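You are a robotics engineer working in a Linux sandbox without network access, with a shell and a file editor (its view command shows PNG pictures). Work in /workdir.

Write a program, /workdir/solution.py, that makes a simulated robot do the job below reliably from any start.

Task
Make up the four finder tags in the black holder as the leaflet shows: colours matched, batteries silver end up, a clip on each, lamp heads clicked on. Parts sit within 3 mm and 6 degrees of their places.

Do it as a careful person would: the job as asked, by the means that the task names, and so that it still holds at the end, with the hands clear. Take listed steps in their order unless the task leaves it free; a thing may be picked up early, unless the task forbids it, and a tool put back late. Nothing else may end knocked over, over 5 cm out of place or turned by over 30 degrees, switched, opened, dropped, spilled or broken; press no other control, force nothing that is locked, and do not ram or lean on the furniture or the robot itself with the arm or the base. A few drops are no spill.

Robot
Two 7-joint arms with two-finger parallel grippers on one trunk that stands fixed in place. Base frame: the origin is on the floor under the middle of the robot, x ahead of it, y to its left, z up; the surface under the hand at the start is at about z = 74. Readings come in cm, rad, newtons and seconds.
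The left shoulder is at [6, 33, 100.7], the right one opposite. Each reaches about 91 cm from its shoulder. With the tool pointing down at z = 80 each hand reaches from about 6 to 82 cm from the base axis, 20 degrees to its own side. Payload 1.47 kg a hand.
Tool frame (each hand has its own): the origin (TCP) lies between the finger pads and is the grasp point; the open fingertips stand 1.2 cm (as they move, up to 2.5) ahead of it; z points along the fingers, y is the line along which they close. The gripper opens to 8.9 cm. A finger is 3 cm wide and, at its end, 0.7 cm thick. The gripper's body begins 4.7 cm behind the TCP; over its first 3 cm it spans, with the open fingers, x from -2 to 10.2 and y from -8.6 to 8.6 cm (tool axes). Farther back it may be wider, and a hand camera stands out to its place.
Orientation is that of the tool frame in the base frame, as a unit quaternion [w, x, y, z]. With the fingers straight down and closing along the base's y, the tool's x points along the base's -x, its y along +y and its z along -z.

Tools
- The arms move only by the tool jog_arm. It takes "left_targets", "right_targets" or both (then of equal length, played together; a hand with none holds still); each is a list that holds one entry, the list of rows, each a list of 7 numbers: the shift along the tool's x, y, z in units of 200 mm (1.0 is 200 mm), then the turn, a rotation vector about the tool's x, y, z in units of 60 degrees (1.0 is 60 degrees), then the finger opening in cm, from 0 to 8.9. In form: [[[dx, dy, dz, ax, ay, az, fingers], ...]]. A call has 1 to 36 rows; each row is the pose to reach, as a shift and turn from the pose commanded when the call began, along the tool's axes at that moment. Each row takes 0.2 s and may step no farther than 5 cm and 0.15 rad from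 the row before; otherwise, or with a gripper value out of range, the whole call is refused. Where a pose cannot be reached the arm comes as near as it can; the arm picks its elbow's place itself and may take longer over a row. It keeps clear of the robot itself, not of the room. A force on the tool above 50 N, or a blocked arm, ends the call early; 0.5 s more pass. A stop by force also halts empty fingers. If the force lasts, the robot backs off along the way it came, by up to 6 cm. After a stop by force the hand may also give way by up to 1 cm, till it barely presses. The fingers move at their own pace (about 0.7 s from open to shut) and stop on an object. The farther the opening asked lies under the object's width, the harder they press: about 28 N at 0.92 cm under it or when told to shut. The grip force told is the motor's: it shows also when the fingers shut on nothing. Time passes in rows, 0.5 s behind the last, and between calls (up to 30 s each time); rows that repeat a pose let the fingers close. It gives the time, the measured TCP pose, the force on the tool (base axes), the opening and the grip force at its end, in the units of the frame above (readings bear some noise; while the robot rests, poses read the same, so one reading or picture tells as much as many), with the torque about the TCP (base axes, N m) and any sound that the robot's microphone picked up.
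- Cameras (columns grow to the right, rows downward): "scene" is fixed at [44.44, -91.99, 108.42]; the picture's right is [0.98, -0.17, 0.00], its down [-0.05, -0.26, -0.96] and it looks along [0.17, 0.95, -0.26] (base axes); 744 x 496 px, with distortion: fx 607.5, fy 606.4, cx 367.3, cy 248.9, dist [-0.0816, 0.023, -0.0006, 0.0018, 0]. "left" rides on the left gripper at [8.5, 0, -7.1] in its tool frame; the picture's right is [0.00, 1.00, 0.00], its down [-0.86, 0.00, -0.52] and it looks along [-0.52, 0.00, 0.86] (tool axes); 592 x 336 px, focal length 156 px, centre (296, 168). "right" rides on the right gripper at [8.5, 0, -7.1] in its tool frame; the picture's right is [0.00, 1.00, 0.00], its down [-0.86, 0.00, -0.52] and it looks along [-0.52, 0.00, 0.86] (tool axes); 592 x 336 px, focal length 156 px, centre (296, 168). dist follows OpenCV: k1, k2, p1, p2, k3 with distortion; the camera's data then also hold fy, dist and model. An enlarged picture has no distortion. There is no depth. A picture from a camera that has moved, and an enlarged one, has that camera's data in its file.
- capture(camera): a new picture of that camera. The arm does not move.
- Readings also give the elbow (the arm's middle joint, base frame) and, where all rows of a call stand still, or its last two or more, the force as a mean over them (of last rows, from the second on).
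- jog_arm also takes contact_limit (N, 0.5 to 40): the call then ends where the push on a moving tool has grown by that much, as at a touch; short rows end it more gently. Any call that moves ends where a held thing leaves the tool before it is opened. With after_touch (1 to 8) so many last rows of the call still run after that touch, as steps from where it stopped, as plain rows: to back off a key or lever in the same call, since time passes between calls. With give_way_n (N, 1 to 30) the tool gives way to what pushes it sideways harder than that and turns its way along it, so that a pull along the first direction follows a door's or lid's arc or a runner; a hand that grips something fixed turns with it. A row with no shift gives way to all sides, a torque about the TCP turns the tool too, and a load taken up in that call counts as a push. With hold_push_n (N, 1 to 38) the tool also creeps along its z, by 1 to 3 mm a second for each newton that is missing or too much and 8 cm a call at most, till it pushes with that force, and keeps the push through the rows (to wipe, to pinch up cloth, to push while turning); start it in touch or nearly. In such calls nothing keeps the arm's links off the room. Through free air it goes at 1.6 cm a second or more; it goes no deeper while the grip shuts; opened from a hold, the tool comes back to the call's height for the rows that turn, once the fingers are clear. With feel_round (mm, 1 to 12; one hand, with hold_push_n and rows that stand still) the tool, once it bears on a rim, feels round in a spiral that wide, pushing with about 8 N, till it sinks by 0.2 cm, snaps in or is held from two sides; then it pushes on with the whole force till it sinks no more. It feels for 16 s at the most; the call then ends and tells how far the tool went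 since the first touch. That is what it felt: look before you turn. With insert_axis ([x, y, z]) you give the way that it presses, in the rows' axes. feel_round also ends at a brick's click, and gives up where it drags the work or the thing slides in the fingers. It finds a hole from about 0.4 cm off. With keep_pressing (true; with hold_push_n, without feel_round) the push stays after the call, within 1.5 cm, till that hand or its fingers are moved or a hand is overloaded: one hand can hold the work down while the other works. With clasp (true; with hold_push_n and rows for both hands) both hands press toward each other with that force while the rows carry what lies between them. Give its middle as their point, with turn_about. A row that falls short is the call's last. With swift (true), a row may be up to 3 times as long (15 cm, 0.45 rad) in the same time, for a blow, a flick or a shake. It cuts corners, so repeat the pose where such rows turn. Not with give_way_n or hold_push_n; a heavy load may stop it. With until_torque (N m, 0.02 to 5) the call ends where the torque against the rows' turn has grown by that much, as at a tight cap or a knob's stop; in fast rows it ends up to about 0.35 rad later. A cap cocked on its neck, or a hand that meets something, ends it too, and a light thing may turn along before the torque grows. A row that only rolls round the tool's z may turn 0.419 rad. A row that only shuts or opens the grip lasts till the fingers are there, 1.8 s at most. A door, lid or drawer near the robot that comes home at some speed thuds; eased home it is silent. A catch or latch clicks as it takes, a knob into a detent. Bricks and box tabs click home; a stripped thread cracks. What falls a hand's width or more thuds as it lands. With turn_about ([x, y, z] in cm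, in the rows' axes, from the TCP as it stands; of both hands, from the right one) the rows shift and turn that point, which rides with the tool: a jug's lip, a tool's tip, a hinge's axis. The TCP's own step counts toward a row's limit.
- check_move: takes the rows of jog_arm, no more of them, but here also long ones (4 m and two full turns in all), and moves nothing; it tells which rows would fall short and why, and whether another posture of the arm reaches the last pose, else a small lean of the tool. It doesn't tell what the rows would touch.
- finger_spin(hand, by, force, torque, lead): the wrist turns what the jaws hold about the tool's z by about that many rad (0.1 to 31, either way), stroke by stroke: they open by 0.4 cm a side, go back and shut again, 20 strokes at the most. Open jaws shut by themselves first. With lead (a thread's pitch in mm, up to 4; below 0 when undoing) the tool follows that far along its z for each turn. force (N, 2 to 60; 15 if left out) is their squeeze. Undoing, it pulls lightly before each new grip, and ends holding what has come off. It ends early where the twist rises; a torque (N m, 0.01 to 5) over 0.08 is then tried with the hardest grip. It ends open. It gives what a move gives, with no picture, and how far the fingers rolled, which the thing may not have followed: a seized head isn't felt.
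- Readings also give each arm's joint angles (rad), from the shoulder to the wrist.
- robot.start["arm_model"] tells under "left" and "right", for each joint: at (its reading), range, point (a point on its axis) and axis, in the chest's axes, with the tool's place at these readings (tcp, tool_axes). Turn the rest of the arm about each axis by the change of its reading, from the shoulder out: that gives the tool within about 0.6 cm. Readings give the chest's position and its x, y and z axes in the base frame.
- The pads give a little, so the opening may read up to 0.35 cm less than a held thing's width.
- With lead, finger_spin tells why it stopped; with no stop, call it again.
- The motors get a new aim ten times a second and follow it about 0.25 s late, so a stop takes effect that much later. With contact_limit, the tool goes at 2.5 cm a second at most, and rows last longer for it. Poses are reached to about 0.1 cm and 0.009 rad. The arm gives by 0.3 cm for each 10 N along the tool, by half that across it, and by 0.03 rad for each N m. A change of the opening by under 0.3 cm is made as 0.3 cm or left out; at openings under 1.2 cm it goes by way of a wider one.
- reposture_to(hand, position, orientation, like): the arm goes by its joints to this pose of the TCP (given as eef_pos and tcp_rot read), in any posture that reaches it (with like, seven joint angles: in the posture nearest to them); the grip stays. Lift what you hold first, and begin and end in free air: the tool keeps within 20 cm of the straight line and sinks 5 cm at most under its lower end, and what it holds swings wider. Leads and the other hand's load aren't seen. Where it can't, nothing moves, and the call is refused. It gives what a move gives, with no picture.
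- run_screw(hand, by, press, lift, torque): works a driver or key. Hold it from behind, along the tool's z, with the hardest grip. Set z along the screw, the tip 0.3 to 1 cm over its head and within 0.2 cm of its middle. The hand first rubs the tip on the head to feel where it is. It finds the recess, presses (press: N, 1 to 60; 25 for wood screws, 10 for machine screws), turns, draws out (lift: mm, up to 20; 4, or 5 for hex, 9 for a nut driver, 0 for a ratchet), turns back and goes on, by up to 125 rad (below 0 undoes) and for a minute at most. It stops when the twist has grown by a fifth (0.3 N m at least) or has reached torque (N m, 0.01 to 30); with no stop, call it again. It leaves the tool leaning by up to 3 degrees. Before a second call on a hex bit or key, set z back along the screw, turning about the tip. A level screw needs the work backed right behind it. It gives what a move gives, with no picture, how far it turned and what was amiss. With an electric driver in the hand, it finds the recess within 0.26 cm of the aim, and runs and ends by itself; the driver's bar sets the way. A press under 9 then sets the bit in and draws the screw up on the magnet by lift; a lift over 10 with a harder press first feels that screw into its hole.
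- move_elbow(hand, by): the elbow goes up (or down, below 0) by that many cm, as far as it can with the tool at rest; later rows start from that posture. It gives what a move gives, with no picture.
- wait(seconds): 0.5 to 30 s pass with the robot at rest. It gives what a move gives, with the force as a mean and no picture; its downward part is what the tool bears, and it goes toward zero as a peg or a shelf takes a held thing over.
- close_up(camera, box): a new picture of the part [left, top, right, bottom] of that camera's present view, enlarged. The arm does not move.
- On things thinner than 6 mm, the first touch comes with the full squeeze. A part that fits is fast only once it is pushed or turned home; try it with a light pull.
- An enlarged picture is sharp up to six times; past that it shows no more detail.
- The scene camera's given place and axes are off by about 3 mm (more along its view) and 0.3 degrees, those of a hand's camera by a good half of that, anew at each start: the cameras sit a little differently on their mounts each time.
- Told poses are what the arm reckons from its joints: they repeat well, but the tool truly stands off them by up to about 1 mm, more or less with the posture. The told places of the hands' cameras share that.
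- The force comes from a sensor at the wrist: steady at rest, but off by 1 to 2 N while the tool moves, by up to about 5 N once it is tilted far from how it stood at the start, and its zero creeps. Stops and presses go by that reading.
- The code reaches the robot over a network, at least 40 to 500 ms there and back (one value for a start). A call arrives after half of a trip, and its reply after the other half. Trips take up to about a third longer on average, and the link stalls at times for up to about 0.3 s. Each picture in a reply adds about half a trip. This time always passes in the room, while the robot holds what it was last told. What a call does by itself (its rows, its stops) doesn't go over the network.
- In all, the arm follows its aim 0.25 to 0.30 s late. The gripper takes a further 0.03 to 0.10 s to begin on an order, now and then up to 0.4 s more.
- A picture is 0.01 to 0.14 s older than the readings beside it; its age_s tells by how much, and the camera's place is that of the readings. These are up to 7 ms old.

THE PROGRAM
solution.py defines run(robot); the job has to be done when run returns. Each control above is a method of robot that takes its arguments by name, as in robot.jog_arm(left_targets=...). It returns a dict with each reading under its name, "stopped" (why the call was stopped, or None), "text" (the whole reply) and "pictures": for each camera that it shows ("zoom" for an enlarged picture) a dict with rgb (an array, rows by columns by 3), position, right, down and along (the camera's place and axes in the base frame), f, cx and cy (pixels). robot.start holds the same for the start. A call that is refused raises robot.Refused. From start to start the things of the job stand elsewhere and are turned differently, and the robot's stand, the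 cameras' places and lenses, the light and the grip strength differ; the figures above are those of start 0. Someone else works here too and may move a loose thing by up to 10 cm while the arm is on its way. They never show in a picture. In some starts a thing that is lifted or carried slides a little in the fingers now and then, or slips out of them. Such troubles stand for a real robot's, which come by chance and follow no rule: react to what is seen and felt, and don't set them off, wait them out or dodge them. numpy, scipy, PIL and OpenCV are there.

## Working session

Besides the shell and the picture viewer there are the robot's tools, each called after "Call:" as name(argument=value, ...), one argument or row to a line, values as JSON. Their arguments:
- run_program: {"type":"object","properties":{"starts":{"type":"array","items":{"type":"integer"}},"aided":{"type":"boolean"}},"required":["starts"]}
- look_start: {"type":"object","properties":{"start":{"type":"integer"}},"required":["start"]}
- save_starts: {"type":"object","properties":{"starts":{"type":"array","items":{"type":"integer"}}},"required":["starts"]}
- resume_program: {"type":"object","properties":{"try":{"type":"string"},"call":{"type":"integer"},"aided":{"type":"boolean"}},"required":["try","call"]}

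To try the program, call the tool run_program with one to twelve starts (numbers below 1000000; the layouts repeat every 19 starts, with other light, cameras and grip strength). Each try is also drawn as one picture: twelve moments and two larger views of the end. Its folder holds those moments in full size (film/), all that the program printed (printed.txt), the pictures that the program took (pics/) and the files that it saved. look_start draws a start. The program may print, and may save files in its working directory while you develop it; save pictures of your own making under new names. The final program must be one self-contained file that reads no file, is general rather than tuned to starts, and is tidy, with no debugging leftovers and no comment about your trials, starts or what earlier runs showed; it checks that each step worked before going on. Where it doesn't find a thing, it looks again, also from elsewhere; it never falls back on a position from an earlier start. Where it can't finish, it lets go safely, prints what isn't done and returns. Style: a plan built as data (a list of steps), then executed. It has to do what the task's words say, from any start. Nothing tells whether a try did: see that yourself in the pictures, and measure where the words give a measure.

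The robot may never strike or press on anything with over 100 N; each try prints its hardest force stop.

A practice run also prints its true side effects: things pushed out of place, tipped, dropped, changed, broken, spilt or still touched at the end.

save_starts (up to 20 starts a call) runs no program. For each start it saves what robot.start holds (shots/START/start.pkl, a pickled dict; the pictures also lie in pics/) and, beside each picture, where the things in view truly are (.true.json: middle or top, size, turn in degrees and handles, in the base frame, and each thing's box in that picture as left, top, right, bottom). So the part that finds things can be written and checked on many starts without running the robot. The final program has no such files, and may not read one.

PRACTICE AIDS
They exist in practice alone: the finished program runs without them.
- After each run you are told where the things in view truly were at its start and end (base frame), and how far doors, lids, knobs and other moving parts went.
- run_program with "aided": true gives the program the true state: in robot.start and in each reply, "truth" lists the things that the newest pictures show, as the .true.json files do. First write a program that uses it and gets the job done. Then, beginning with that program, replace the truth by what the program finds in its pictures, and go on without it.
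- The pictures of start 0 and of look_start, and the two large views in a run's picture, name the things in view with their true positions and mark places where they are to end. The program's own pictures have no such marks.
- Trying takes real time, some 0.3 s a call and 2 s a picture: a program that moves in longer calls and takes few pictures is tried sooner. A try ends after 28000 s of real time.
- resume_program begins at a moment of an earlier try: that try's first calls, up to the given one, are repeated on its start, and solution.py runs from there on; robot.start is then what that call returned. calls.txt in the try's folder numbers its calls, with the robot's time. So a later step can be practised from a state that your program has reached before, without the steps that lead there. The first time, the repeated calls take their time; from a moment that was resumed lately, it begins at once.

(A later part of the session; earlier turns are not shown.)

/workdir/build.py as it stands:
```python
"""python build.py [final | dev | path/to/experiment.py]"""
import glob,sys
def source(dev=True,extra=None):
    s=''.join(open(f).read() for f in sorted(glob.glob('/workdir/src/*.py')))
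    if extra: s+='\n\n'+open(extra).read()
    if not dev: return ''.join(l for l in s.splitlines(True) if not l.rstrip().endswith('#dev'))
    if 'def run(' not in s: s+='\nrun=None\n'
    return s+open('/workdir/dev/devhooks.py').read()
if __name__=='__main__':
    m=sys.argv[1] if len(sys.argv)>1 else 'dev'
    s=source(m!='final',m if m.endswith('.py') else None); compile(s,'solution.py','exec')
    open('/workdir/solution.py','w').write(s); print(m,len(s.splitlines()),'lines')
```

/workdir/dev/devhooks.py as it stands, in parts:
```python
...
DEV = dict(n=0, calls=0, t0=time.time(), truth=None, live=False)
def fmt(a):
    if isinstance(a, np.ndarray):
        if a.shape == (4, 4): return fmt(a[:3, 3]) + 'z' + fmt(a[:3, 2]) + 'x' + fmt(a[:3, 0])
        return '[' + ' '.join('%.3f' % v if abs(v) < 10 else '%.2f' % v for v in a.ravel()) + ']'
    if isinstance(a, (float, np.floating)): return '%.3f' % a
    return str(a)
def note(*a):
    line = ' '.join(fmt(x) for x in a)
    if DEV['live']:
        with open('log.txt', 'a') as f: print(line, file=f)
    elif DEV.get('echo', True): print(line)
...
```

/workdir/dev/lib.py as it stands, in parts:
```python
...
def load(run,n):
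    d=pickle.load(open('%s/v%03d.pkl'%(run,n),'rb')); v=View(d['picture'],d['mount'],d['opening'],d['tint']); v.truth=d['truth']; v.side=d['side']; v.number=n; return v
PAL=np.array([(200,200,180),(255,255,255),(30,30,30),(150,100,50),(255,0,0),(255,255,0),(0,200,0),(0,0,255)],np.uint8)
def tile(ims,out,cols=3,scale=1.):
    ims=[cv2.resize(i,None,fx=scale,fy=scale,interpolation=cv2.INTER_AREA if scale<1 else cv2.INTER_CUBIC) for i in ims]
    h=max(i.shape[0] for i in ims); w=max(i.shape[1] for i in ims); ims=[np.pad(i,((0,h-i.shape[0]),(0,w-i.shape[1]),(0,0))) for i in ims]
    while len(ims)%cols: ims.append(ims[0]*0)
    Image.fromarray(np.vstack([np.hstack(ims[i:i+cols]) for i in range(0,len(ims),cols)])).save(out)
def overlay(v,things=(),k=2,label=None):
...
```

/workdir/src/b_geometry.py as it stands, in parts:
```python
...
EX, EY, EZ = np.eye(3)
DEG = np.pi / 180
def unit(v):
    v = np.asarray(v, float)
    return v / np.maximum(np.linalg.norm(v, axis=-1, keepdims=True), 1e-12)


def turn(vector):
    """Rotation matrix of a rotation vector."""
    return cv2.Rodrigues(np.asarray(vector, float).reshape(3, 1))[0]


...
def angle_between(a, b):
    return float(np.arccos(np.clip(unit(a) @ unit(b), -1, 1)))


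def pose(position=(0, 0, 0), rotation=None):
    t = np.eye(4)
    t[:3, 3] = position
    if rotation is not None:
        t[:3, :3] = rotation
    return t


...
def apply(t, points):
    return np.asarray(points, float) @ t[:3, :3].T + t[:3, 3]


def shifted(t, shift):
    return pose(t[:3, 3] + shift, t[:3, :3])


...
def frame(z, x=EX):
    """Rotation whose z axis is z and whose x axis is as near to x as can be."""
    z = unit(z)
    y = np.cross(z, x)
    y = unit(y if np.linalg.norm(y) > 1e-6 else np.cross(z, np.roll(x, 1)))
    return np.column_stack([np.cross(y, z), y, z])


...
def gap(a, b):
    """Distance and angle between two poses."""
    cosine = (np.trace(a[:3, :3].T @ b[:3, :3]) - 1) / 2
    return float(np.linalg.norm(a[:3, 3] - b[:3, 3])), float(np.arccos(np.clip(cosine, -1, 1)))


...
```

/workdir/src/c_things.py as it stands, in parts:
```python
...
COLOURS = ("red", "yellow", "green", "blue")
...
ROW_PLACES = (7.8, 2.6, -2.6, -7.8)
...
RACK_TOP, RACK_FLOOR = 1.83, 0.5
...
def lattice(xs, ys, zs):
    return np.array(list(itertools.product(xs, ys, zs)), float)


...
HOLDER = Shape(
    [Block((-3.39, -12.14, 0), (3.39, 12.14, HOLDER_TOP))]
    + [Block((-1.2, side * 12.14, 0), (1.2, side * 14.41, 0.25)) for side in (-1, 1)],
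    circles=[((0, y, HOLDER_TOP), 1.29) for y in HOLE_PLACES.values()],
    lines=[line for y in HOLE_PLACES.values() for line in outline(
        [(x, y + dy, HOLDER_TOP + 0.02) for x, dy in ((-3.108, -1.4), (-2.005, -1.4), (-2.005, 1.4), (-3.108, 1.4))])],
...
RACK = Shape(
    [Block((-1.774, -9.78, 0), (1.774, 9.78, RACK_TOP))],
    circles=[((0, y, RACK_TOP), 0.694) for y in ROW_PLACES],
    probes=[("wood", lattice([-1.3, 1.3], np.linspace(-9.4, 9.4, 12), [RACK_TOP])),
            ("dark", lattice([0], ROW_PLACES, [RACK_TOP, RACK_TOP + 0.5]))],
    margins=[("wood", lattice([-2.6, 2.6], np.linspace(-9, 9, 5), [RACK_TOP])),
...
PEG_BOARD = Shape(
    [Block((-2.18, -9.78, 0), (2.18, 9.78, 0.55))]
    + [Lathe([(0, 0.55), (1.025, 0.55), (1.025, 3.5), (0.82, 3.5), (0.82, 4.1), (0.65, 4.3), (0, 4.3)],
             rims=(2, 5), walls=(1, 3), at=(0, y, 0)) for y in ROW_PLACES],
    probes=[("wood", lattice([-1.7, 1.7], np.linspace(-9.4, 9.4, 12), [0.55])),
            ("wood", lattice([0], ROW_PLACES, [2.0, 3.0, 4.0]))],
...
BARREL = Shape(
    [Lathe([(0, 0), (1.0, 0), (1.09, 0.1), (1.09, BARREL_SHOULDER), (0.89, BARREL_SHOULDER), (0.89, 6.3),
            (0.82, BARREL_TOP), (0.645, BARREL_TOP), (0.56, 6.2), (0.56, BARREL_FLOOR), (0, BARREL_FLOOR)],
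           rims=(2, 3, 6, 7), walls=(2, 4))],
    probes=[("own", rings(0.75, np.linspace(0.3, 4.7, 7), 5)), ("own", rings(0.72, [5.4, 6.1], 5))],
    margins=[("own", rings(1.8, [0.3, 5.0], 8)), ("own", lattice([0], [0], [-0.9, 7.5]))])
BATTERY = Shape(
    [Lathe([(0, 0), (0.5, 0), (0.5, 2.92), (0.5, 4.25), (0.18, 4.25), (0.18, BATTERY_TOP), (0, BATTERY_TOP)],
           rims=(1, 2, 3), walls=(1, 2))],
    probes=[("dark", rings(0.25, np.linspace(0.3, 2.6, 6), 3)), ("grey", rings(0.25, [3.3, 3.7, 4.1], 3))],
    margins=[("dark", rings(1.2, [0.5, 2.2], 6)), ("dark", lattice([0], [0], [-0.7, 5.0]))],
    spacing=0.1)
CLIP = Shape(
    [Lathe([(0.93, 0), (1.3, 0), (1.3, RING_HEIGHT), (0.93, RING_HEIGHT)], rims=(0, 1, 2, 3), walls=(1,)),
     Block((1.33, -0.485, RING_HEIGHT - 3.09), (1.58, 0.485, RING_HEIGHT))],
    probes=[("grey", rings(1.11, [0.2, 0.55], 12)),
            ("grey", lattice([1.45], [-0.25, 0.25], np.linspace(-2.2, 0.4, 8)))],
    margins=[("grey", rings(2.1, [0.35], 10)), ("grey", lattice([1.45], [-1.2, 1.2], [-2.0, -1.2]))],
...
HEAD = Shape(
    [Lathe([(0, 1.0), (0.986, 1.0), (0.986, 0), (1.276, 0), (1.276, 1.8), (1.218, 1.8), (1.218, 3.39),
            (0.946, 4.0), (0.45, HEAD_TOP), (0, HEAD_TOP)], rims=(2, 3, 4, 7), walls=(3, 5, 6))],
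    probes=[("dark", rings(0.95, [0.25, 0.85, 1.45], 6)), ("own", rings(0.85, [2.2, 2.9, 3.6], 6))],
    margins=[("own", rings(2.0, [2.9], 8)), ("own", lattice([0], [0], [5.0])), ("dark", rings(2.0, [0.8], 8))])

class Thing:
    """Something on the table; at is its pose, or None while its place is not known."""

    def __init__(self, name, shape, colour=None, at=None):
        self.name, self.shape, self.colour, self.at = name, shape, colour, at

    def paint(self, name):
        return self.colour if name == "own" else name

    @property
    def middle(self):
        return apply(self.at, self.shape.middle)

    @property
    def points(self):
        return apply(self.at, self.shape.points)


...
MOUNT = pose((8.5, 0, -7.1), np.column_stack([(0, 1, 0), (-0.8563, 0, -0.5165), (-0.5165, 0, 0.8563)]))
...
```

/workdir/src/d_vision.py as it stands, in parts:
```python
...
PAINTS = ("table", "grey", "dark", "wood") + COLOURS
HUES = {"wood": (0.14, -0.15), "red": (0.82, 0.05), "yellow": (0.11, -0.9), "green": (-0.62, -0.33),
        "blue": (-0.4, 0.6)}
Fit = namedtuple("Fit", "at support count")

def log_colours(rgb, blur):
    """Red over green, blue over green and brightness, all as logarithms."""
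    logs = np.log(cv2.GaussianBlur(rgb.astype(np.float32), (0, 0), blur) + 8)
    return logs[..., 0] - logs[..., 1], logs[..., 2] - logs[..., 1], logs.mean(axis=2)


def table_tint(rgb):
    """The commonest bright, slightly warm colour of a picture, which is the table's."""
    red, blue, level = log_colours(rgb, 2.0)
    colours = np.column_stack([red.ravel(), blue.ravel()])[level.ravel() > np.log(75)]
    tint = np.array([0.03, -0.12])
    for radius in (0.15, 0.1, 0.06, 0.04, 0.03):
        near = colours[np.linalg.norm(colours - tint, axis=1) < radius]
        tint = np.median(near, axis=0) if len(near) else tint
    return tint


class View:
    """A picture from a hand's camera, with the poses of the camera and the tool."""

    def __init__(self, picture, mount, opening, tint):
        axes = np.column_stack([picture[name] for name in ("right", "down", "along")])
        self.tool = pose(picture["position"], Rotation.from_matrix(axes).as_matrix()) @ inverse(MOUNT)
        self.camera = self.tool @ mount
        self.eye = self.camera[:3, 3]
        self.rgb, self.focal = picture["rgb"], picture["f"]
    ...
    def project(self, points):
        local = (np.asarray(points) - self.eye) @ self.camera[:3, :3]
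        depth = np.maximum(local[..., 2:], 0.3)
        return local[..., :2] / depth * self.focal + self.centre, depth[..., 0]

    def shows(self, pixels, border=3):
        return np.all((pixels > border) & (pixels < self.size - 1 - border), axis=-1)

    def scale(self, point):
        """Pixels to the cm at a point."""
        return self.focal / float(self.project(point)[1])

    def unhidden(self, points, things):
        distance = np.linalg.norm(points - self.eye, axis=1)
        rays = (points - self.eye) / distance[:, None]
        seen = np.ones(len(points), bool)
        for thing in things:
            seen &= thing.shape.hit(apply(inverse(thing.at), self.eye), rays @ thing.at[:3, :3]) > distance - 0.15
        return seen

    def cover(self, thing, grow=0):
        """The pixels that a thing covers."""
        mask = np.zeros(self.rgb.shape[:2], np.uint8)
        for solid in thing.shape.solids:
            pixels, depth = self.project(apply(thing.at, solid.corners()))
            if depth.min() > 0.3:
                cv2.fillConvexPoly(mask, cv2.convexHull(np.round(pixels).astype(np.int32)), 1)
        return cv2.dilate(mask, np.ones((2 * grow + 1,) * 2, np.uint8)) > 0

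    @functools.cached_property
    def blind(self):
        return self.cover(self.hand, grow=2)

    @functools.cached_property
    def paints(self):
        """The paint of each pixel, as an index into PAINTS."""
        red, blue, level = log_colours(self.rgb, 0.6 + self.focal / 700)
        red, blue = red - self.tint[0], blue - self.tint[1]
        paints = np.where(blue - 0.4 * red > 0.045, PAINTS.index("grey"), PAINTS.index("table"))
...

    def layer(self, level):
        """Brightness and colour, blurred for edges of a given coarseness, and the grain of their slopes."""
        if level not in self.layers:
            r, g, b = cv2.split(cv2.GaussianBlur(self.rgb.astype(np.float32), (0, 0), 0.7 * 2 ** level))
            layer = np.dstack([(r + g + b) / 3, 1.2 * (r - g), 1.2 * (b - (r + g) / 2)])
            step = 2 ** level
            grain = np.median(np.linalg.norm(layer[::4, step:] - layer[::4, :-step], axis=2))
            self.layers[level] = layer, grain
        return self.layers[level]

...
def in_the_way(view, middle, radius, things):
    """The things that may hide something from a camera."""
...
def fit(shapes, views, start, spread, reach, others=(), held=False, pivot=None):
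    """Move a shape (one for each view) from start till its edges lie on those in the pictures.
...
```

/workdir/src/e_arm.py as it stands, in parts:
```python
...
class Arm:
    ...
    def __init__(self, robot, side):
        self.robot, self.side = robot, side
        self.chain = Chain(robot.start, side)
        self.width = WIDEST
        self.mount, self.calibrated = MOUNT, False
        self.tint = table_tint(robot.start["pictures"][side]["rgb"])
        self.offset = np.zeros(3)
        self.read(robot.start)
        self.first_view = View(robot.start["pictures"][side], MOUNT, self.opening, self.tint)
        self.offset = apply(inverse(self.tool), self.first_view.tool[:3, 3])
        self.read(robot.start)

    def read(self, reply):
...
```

View /workdir/tmp/a.png

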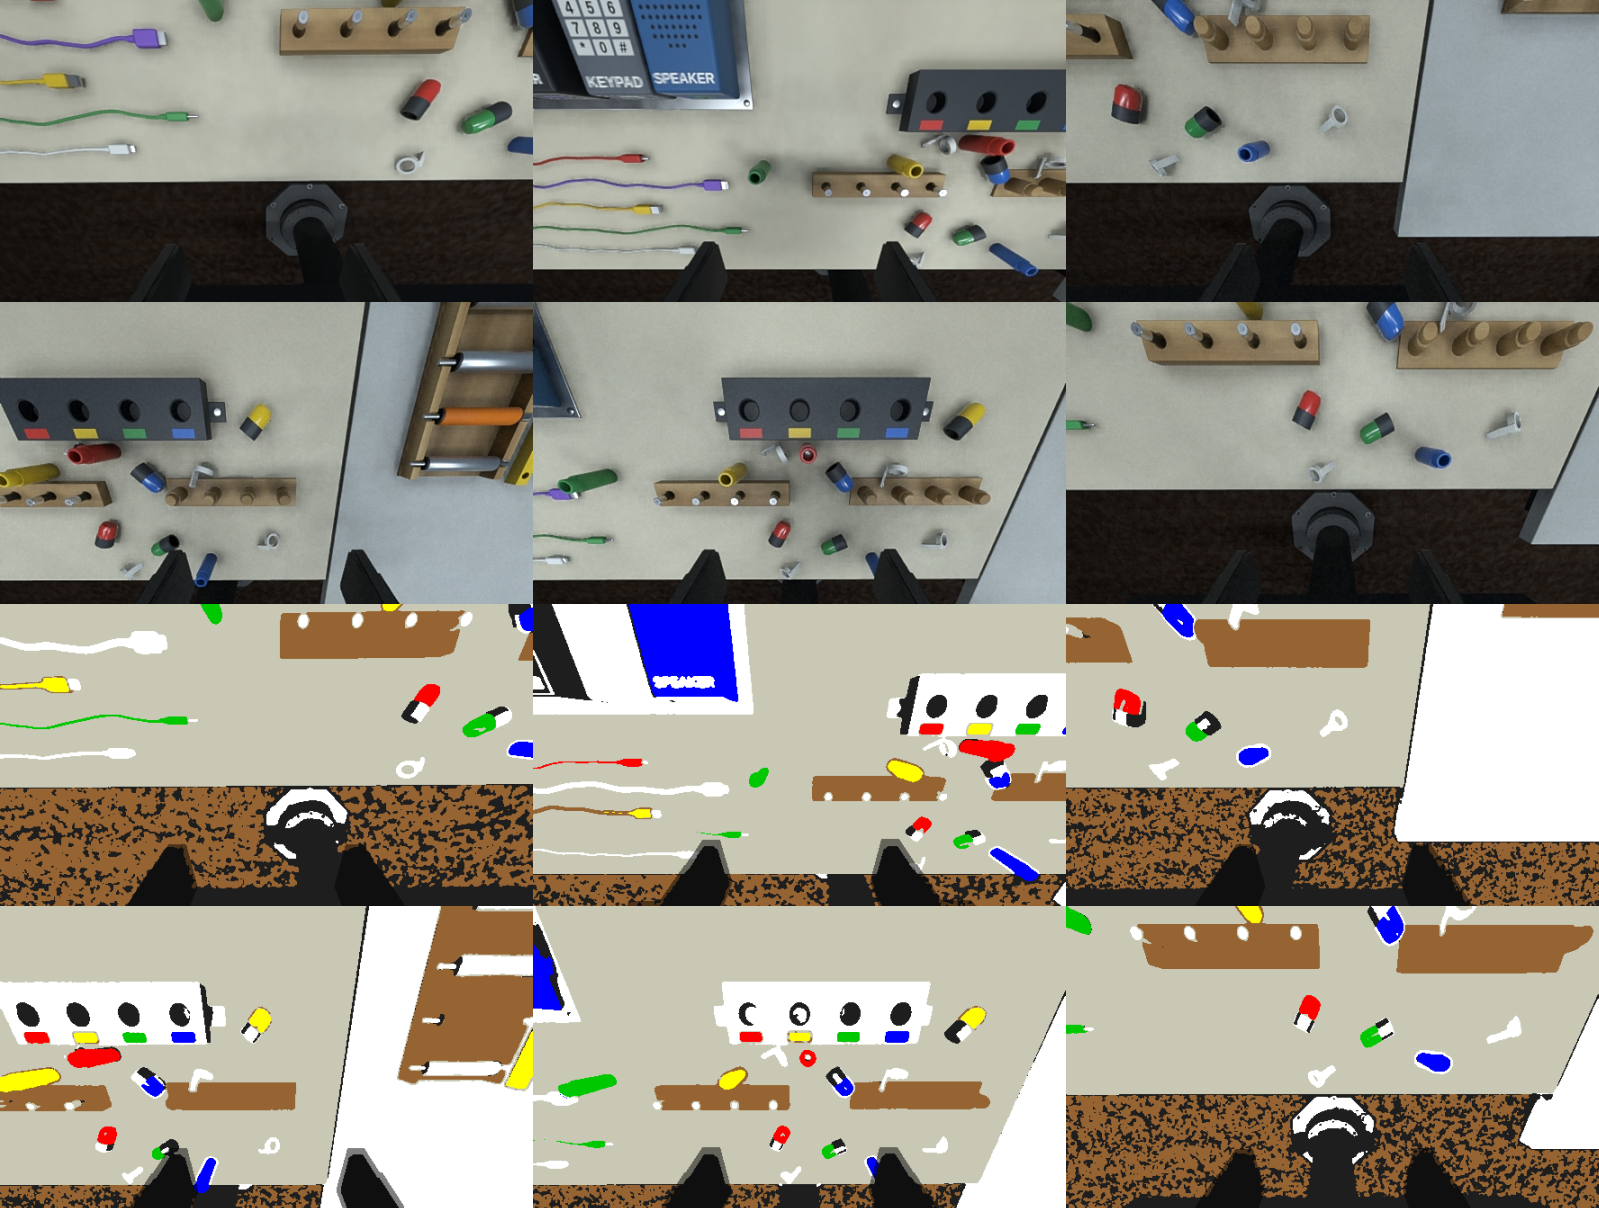

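```bash
cd /workdir && python - <<'E'
s=open('src/d_vision.py').read()
a=s.index('def table_tint'); b=s.index('class View')
s=s[:a]+s[b:]
s=s.replace('''Fit = namedtuple("Fit", "at support count")''','''USUAL_TINT = np.array([0.03, -0.11])
Fit = namedtuple("Fit", "at support count")''')
a=s.index('    @functools.cached_property\n    def paints'); b=s.index('    def layer(')
s=s[:a]+'''    def tint_at(self, points):
        """The commonest bright colour at these points of the table."""
        pixels = self.project(points)[0]
        x, y = pixels[self.shows(pixels)].astype(int).T
        red, blue, level = (layer[y, x] for layer in log_colours(self.rgb, 2.0))
        colours = np.column_stack([red, blue])[level > np.log(80)]
        tint = np.median(colours, axis=0) if len(colours) else USUAL_TINT
        for radius in (0.1, 0.06, 0.04):
            near = colours[np.linalg.norm(colours - tint, axis=1) < radius]
            tint = np.median(near, axis=0) if len(near) else tint
        return tint

    @functools.cached_property
    def paints(self):
        """The paint of each pixel, as an index into PAINTS."""
        red, blue, level = log_colours(self.rgb, 0.6 + self.focal / 700)
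        red, blue = red - self.tint[0], blue - self.tint[1]
        bare = level[(np.hypot(red, blue) < 0.04) & (level > np.log(70))]
        shade = level - (np.percentile(bare, 70) if len(bare) > 2000 else np.log(150))
        paints = np.where(blue - 0.4 * red > 0.045, PAINTS.index("grey"), PAINTS.index("table"))
        paints[shade < np.where(paints == PAINTS.index("grey"), -0.55, -0.9)] = PAINTS.index("dark")
        best = np.zeros_like(red)
        for name, hue in HUES.items():
            strength = np.hypot(*hue)
            along = (red * hue[0] + blue * hue[1]) / strength
            match = along / (np.hypot(red, blue) + 1e-6)
            found = (along > 0.5 * strength) & (match > 0.85) & (match > best)
            if name == "wood":
                found &= shade > -1.1
            paints[found], best[found] = PAINTS.index(name), match[found]
        return paints.astype(np.uint8)

    def evidence(self, paint, known=()):
        """For each pixel: 1 where it has this paint, -1 on the bare table, near 0 on other things."""
        values = np.full(len(PAINTS), -0.25, np.float32)
        values[PAINTS.index("table")], values[PAINTS.index(paint)] = -1, 1
        image = values[self.paints]
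        for thing in known:
            if any(thing.paint(name) == paint for name, _ in thing.shape.probes):
                grow = int(0.1 * min(self.scale(thing.middle), 100)) + 1
                image[self.cover(thing, grow) & (image > 0)] = -0.1
        image[self.blind] = 0
        return image

    def plan(self, image, corner, cell, counts):
        """An image laid onto a level grid that begins at a corner; rows run along y."""
        lens = np.array([[self.focal, 0, self.centre[0]], [0, self.focal, self.centre[1]], [0, 0, 1]])
        matrix = lens @ self.camera[:3, :3].T @ np.column_stack([cell * EX, cell * EY, corner - self.eye])
        return cv2.warpPerspective(image, matrix, tuple(map(int, counts[:2])),
                                   flags=cv2.INTER_LINEAR | cv2.WARP_INVERSE_MAP)

'''+s[b:]
s+='''

# ---------------------------------------------------------------- searching for a thing

def paint_volume(views, paint, known, corner, cell, counts):
    """The mean evidence for a paint over the views, on a grid (z, y, x)."""
    total = np.zeros((*counts[::-1], 2), np.float32)
    for view in views:
        image = np.dstack([view.evidence(paint, known), ~view.blind]).astype(np.float32)
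        for k in range(counts[2]):
            total[k] += view.plan(image, corner + k * cell * EZ, cell, counts)
    return total[..., 0] / np.maximum(total[..., 1], min(len(views), 1.4))


def candidates(thing, views, rests, low, high, cell, known):
    """Poses at which the thing's paints fit best: rests, shifted by anything from low to high."""
    shape = thing.shape
    groups = [(thing.paint(name), points, False) for name, points in shape.probes] \\
        + [(thing.paint(name), points, True) for name, points in shape.margins]
    cells = [np.round(np.array([apply(rest, points) for rest in rests]) / cell).astype(int) for _, points, _ in groups]
    first = np.min([c.min(axis=(0, 1)) for c in cells], axis=0)
    last = np.max([c.max(axis=(0, 1)) for c in cells], axis=0)
    span = np.round((high - low) / cell).astype(int) + 1
    volumes = {paint: paint_volume(views, paint, known, low + first * cell, cell, span + last - first)
               for paint in {group[0] for group in groups}}
    inner, outer = (sum(len(points) for _, points, flag in groups if flag == margin) for margin in (False, True))
    windows = [np.lib.stride_tricks.sliding_window_view(
        np.maximum(volumes[paint], 0) * (-0.7 / outer) if margin else volumes[paint] / inner, span[::-1])
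        for paint, _, margin in groups]
    found = []
    for i, rest in enumerate(rests):
        scores = sum(window[tuple((c[i] - first).T[::-1])].sum(axis=0) for window, c in zip(windows, cells))
        for _ in range(3):
            z, y, x = np.unravel_index(scores.argmax(), scores.shape)
            if scores[z, y, x] < 0.05:
                break
            found.append((float(scores[z, y, x]), shifted(rest, low + cell * np.array([x, y, z]))))
            clear = int(2.5 / cell)
            scores[:, max(y - clear, 0):y + clear, max(x - clear, 0):x + clear] = -1
    return sorted(found, key=lambda item: -item[0])


def agreement(thing, poses, views, known):
    """How well the paints in the pictures fit the thing at a pose (one for each view): up to 1."""
    inside, outside = [], [0.0]
    for at, view in zip(poses, views):
        hiders = in_the_way(view, apply(at, thing.shape.middle), thing.shape.radius + 1, known) + [view.hand]
        itself = Thing(thing.name, thing.shape, at=at)
        for groups, values in ((thing.shape.probes, inside), (thing.shape.margins, outside)):
            for name, points in groups:
                points = apply(at, points)
                pixels = view.project(points)[0]
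                seen = view.shows(pixels) & view.unhidden(points, hiders)
                x, y = np.round(pixels[seen]).astype(int).T
                paints = view.paints[y, x]
                own = paints == PAINTS.index(thing.paint(name))
                if values is inside:
                    values += list(np.where(own, 1, np.where(paints == PAINTS.index("table"), -1, 0)))
                else:
                    beyond = points[seen] + 5 * unit(points[seen] - view.eye)
                    values += list(own[view.unhidden(beyond, [itself] + hiders)])
    return (np.sum(inside) / (len(inside) + 4) - 0.7 * np.mean(outside)), len(inside)


def same_pose(shape, a, b, distance, angle):
    """Whether two poses look alike, given the shape's symmetry."""
    turned = gap(a, b)[1] if shape is CLIP else angle_between(a[:3, 2], b[:3, 2])
    return np.linalg.norm(apply(a, shape.middle) - apply(b, shape.middle)) < distance and turned < angle


def judge(thing, views, start, spread, reach, known, held=False):
    """Fit a thing from start; returns the quality of the fit (0 to 1) and the pose."""
    found = fit([thing.shape] * len(views), views, start, spread, reach, known, held)
    poses = [view.tool @ found.at if held else found.at for view in views]
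    paints = agreement(thing, poses, views, known)[0]
    thing.last = (found.support, paints, found.count)  #dev
    return float(np.sqrt(found.support * found.count / (found.count + 3) * max(paints, 0))), found.at


def search(thing, views, rests, low, high, cell, spread, known, tries=6):
    """The best pose of a thing in a region and its quality."""
    best, tried = (0.0, None), []
    for score, at in candidates(thing, views, rests, np.array(low), np.array(high), cell, known):
        if len(tried) == tries or score < 0.4 * best[0]:
            break
        if not any(same_pose(thing.shape, at, other, 1.0, 25 * DEG) for other in tried):
            tried.append(at)
            result = judge(thing, views, at, spread, cell, known)
            if DEV.get("verbose"): note("     try", score, result[0], np.array(thing.last), result[1])  #dev
            best = max(best, result, key=lambda item: item[0])
    return best
'''
open('src/d_vision.py','w').write(s)
s=open('src/e_arm.py').read()
s=s.replace('''        self.tint = table_tint(robot.start["pictures"][side]["rgb"])
''','''        self.tint = USUAL_TINT
''')
open('src/e_arm.py','w').write(s)
s=open('src/c_things.py').read()
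s=s.replace('''class Thing:''','''def resting(shape, down):
    """The pose of a shape that lies on a level top at z = 0 with this direction of its own down."""
    rotation = frame(-unit(down)).T
    lowest = (shape.points @ rotation.T)[:, 2].min()
    return pose(np.r_[-(rotation @ shape.middle)[:2], -lowest], rotation)


def headings(rest, step):
    """A resting pose, turned to every heading that looks different."""
    upright = abs(rest[2, 2]) > 0.999 and np.allclose(rest[:2, 3], 0, atol=0.02)
    return [rest] if upright else [pose(rotation=turn(EZ * a)) @ rest for a in np.arange(0, 2 * np.pi, step)]


RESTS = {
    HOLDER: [np.eye(4)], RACK: [np.eye(4)], PEG_BOARD: [np.eye(4)],
    BARREL: [resting(BARREL, down) for down in (-EZ, -EX, EZ)],
    BATTERY: [resting(BATTERY, down) for down in (-EZ, -EX, EZ)],
    HEAD: [resting(HEAD, down) for down in ((-1, 0, 0.03), -EZ)],
    CLIP: [resting(CLIP, down) for down in ((-0.674, 0, -0.738), (0.574, 0.819, 0), (0.574, -0.819, 0), EX, EZ)]}


class Thing:''')
s=s.replace('''    upright = abs(rest[2, 2]) > 0.999 and np.allclose(rest[:2, 3], 0, atol=0.02)
    return [rest] if upright else [pose(rotation=turn(EZ * a)) @ rest for a in np.arange(0, 2 * np.pi, step)]''','''    if shape in (BARREL, BATTERY, HEAD) and abs(rest[2, 2]) > 0.999:
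        return [rest]
    return [pose(rotation=turn(EZ * angle)) @ rest for angle in np.arange(0, 2 * np.pi, step)]''').replace('def headings(rest, step)','def headings(shape, rest, step)')
open('src/c_things.py','w').write(s)
E
cat > dev/t1.py <<'E'
exec(open('dev/lib.py').read())
NAMES={'tag barrel':BARREL,'battery':BATTERY,'parcel clip':CLIP,'lamp head':HEAD}
def check(t,truth):
    c=[x for x in truth if NAMES[x['name']] is t.shape]
    if t.at is None: return 'NONE'
    e=[np.array(x['centre'])-t.middle for x in c]; i=np.argmin(np.linalg.norm(e,axis=1))
    return fmt(-e[i])+' tilt %d/%d'%(np.degrees(np.arccos(t.at[2,2])),c[i]['tilt'])+(' BAD' if np.linalg.norm(e[i])>.35 else '')
if __name__=='__main__':
  for s in map(int,sys.argv[1:]):
    r='runs/007_start%d'%s; hx,hy,truth=pickle.load(open(r+'/station.pkl','rb')); t0=time.time()
    V=[load(r,n) for n in (0,4,6,10,11,12)]
    for side,v0 in(('left',V[1]),('right',V[4])):
        tint=v0.tint_at(np.array([hx,hy,74])+lattice(np.arange(-20,5,.5),np.arange(-20,22,.5),[0]))
        for v in V:
            if v.side==side: v.tint=tint
    known=[]; FLAT=(1,1,.08,.01,.01,.5); out=[]
    st=pickle.load(open(r+'/start.pkl','rb')); S=[View(st['pictures'][h],MOUNT,8.9,USUAL_TINT) for h in('left','right')]
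    h=Thing('holder',HOLDER); q,h.at=search(h,S,headings(HOLDER,np.eye(4),5*DEG),(35,-45,74),(90,45,74),.6,(1,1,.3,.01,.01,.5),[]); out.append('start %d holder0 %.2f %s'%(s,q,fmt(h.at[:3,3]-[hx,hy,74])))
    q,h.at=judge(h,V,h.at,(1,1,.5,.002,.002,.5),.4,[]); known.append(h); out.append('holder %.2f %s %.1fs'%(q,fmt(h.at[:3,3]-[hx,hy,74]),time.time()-t0))
    low,high=(hx-29,hy-32,74),(hx+14,hy+46,74)
    for n,sh in(('rack',RACK),('pegs',PEG_BOARD)):
        t=Thing(n,sh); q,t.at=search(t,V,headings(sh,np.eye(4),5*DEG)[:36],low,high,.5,FLAT,known,tries=3); known.append(t); out.append('%s %.2f %s %.1fs'%(n,q,fmt(t.at[:3,3]-[hx,hy,74]),time.time()-t0))
    print(' '.join(out))
    for y in ROW_PLACES:
        t=Thing('batt',BATTERY); q,t.at=judge(t,V,known[1].at@pose((0,y,RACK_FLOOR)),(.15,.15,.1,.05,.05,1),.15,known); known.append(t); print('  batt %.2f'%q,np.round(t.last[:2],2),end='')
    print()
    for n,sh,cols in(('barrel',BARREL,COLOURS),('head',HEAD,COLOURS),('clip',CLIP,[None]*5)):
        o=[]
        for c in cols:
            t=Thing(n,sh,c); rests=headings(sh,RESTS[sh][0],15*DEG) if sh is not CLIP else sum([headings(sh,x,20*DEG) for x in RESTS[sh]],[])
            q,t.at=search(t,V,rests,low,high,.3,FLAT if sh is not CLIP else (1,1,.5,.3,.3,.5),known); k=check(t,truth)
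            o.append('%.2f'%q+(' '+k if 'BAD' in k or 'NONE' in k else ''))
            if t.at is not None: known.append(t)
        print('  ',n,' | '.join(o),'%.1fs'%(time.time()-t0))
    tile([overlay(v,known) for v in V],'tmp/s%d.png'%s,2,.7)
E
python dev/t1.py 0 1 9
```

```text
start 0 holder0 0.90 [0.219 0.008 -0.386] holder 0.94 [-0.125 0.080 -0.049] 0.5s rack 0.87 [-11.11 14.60 0.031] 0.8s pegs 0.89 [-11.13 -14.41 -0.056] 1.5s
  batt 0.53 [0.86 0.34]  batt 0.62 [0.86 0.46]  batt 0.61 [0.86 0.44]  batt 0.56 [0.78 0.41]
   barrel 0.90 | 0.88 | 0.85 | 0.89 2.9s
   head 0.81 | 0.77 | 0.83 | 0.89 5.0s
   clip 0.85 | 0.81 | 0.75 | 0.73 | 0.56 [8.731 41.17 -0.332] tilt 30/42 BAD 8.3s
start 1 holder0 0.78 [-0.049 -0.043 -0.255] holder 0.95 [-0.105 0.120 -0.048] 0.4s rack 0.82 [-11.15 14.62 -0.017] 0.6s pegs 0.87 [-11.11 -14.35 -0.087] 1.3s
  batt 0.53 [0.79 0.37]  batt 0.64 [0.75 0.56]  batt 0.50 [0.72 0.35]  batt 0.46 [0.75 0.3 ]
   barrel 0.88 | 0.88 | 0.80 | 0.88 2.6s
   head 0.77 | 0.88 | 0.76 | 0.82 4.7s
   clip 0.84 | 0.82 | 0.51 [-5.540 33.11 -0.820] tilt 32/90 BAD | 0.44 [18.33 -11.69 0.945] tilt 90/43 BAD | 0.42 [12.60 -11.60 0.949] tilt 91/43 BAD 8.2s
start 9 holder0 0.78 [0.226 -0.084 -0.079] holder 0.93 [0.012 0.023 0.023] 0.4s rack 0.84 [-11.01 14.51 0.067] 0.7s pegs 0.92 [-10.98 -14.39 0.107] 1.3s
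  batt 0.58 [0.89 0.39]  batt 0.65 [0.88 0.49]  batt 0.57 [0.9  0.38]  batt 0.51 [0.81 0.33]
   barrel 0.87 | 0.93 | 0.85 | 0.90 2.6s
   head 0.84 | 0.86 | 0.81 | 0.84 4.7s
   clip 0.88 | 0.83 | 0.77 | 0.52 [-5.229 27.40 -0.149] tilt 41/42 BAD | 0.42 [-3.136 -19.62 1.061] tilt 93/43 BAD 8.2s
```

```bash
cd /workdir && python - <<'E'
exec(open('dev/lib.py').read())
ims=[];P=[]
for s,pts in ((1,[(66.5,2.7,75.2),(63.5,-14.4,75.7)]),(9,[(59,8.1,75.8),(57.8,-11,74.4)]),(3,[(49,-35.7,74.6)])):
    r='runs/007_start%d'%s; hx,hy,truth=pickle.load(open(r+'/station.pkl','rb'))
    V=[load(r,n) for n in (0,4,6,10,11,12)]
    for side,v0 in(('left',V[1]),('right',V[4])):
        tint=v0.tint_at(np.array([hx,hy,74])+lattice(np.arange(-20,5,.5),np.arange(-20,22,.5),[0]))
        for v in V:
            if v.side==side: v.tint=tint
    for p in pts:
        row=[];row2=[]
        for v in V:
            uv=v.project(np.array(p))[0]
            if v.shows(uv) and len(row)<4:
                M=np.array([[3,0,90-3*uv[0]],[0,3,90-3*uv[1]]]); row.append(cv2.warpAffine(v.rgb,M,(180,180),flags=cv2.INTER_CUBIC)); row2.append(cv2.warpAffine(PAL[v.paints],M,(180,180),flags=cv2.INTER_NEAREST))
        z=[np.zeros((180,180,3),np.uint8)]*(4-len(row)); ims+=row+z+row2+z
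tile(ims,'tmp/a.png',8)
E
```

```text
(no output)
```

View /workdir/tmp/a.png

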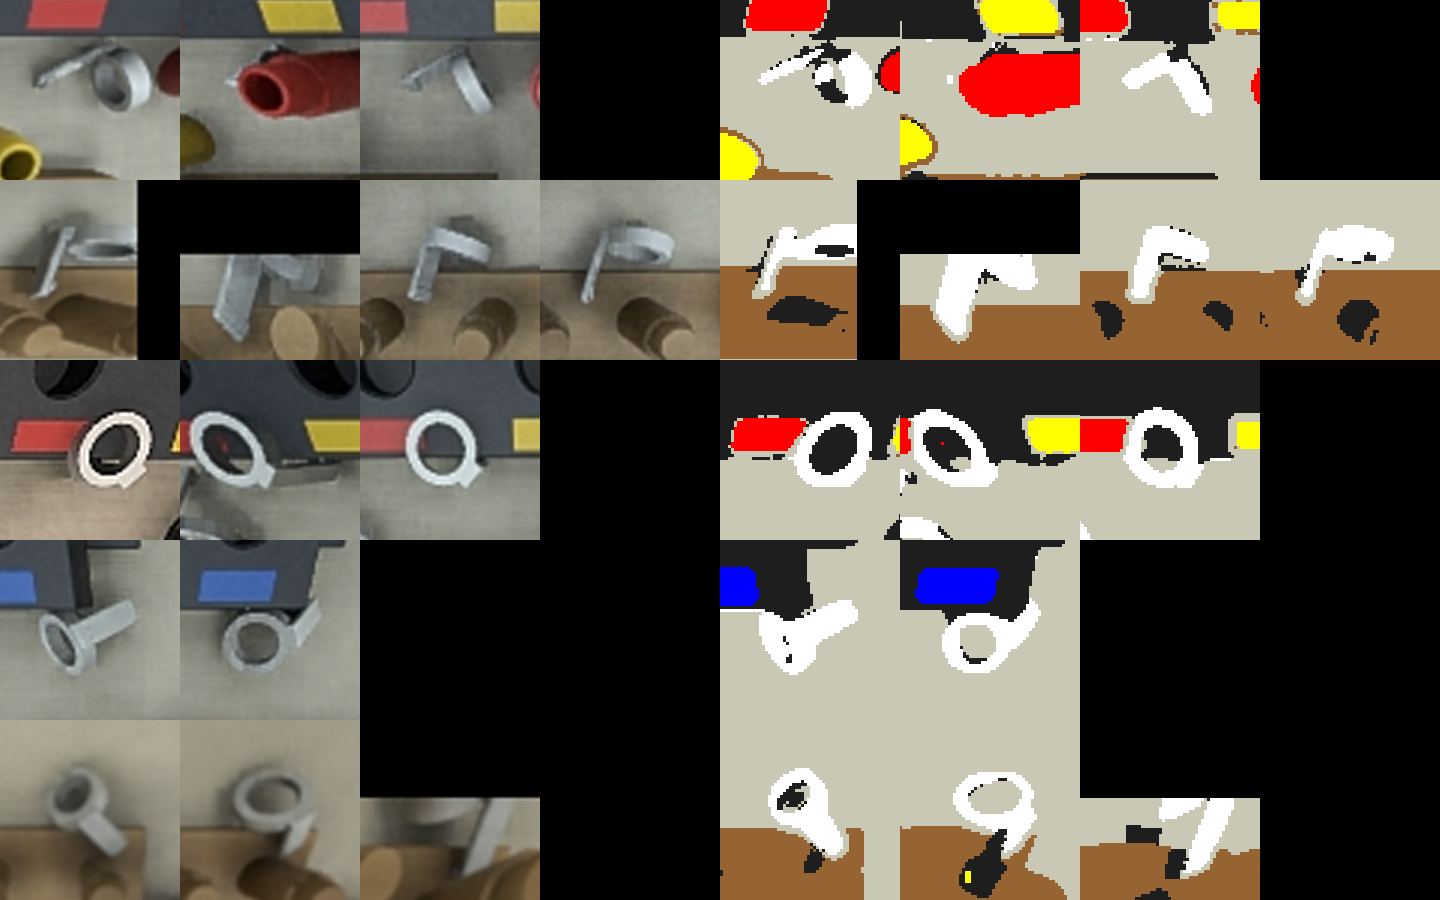

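```bash
cd /workdir && cat > dev/t2.py <<'E'
exec(open('dev/lib.py').read())
ims=[]
for s in range(10):
    r='runs/007_start%d'%s; hx,hy,truth=pickle.load(open(r+'/station.pkl','rb'))
    V=[load(r,n) for n in (0,4,5,6,10,11,12,13)]
    for side,v0 in(('left',V[1]),('right',V[5])):
        tint=v0.tint_at(np.array([hx,hy,74])+lattice(np.arange(-20,5,.5),np.arange(-20,22,.5),[0]))
        for v in V:
            if v.side==side: v.tint=tint
    corner=np.array([hx-34,hy-42,74]); cell=.33; counts=(180,290)
    num=0;den=0
    for v in V:
        w=v.plan((~v.blind).astype(np.float32),corner,cell,counts)*v.focal**3; num=num+v.plan(v.rgb.astype(np.float32),corner,cell,counts)*w[...,None]; den=den+w
    ortho=(num/np.maximum(den,1)[...,None]).astype(np.uint8)
    occ=den>0; H=np.zeros(den.shape)
    B=[((v.paints==0)&~v.blind).astype(np.uint8) for v in V]; B=[cv2.erode(b,np.ones((3,3),np.uint8)).astype(np.float32) for b in B]
    for z in np.arange(0,20,1.):
        occ&=np.max([v.plan(b,corner+z*EZ,cell,counts) for v,b in zip(V,B)],axis=0)<.5; H+=occ
    hm=cv2.applyColorMap((H*12).astype(np.uint8),cv2.COLORMAP_JET)[...,::-1]
    f=lambda a: np.ascontiguousarray(a.transpose(1,0,2)[::-1,::-1])
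    ims.append(np.vstack([f(ortho),f(hm)]))
tile(ims,'tmp/a.png',5,1.1)
E
python dev/t2.py
```

```text
(no output)
```

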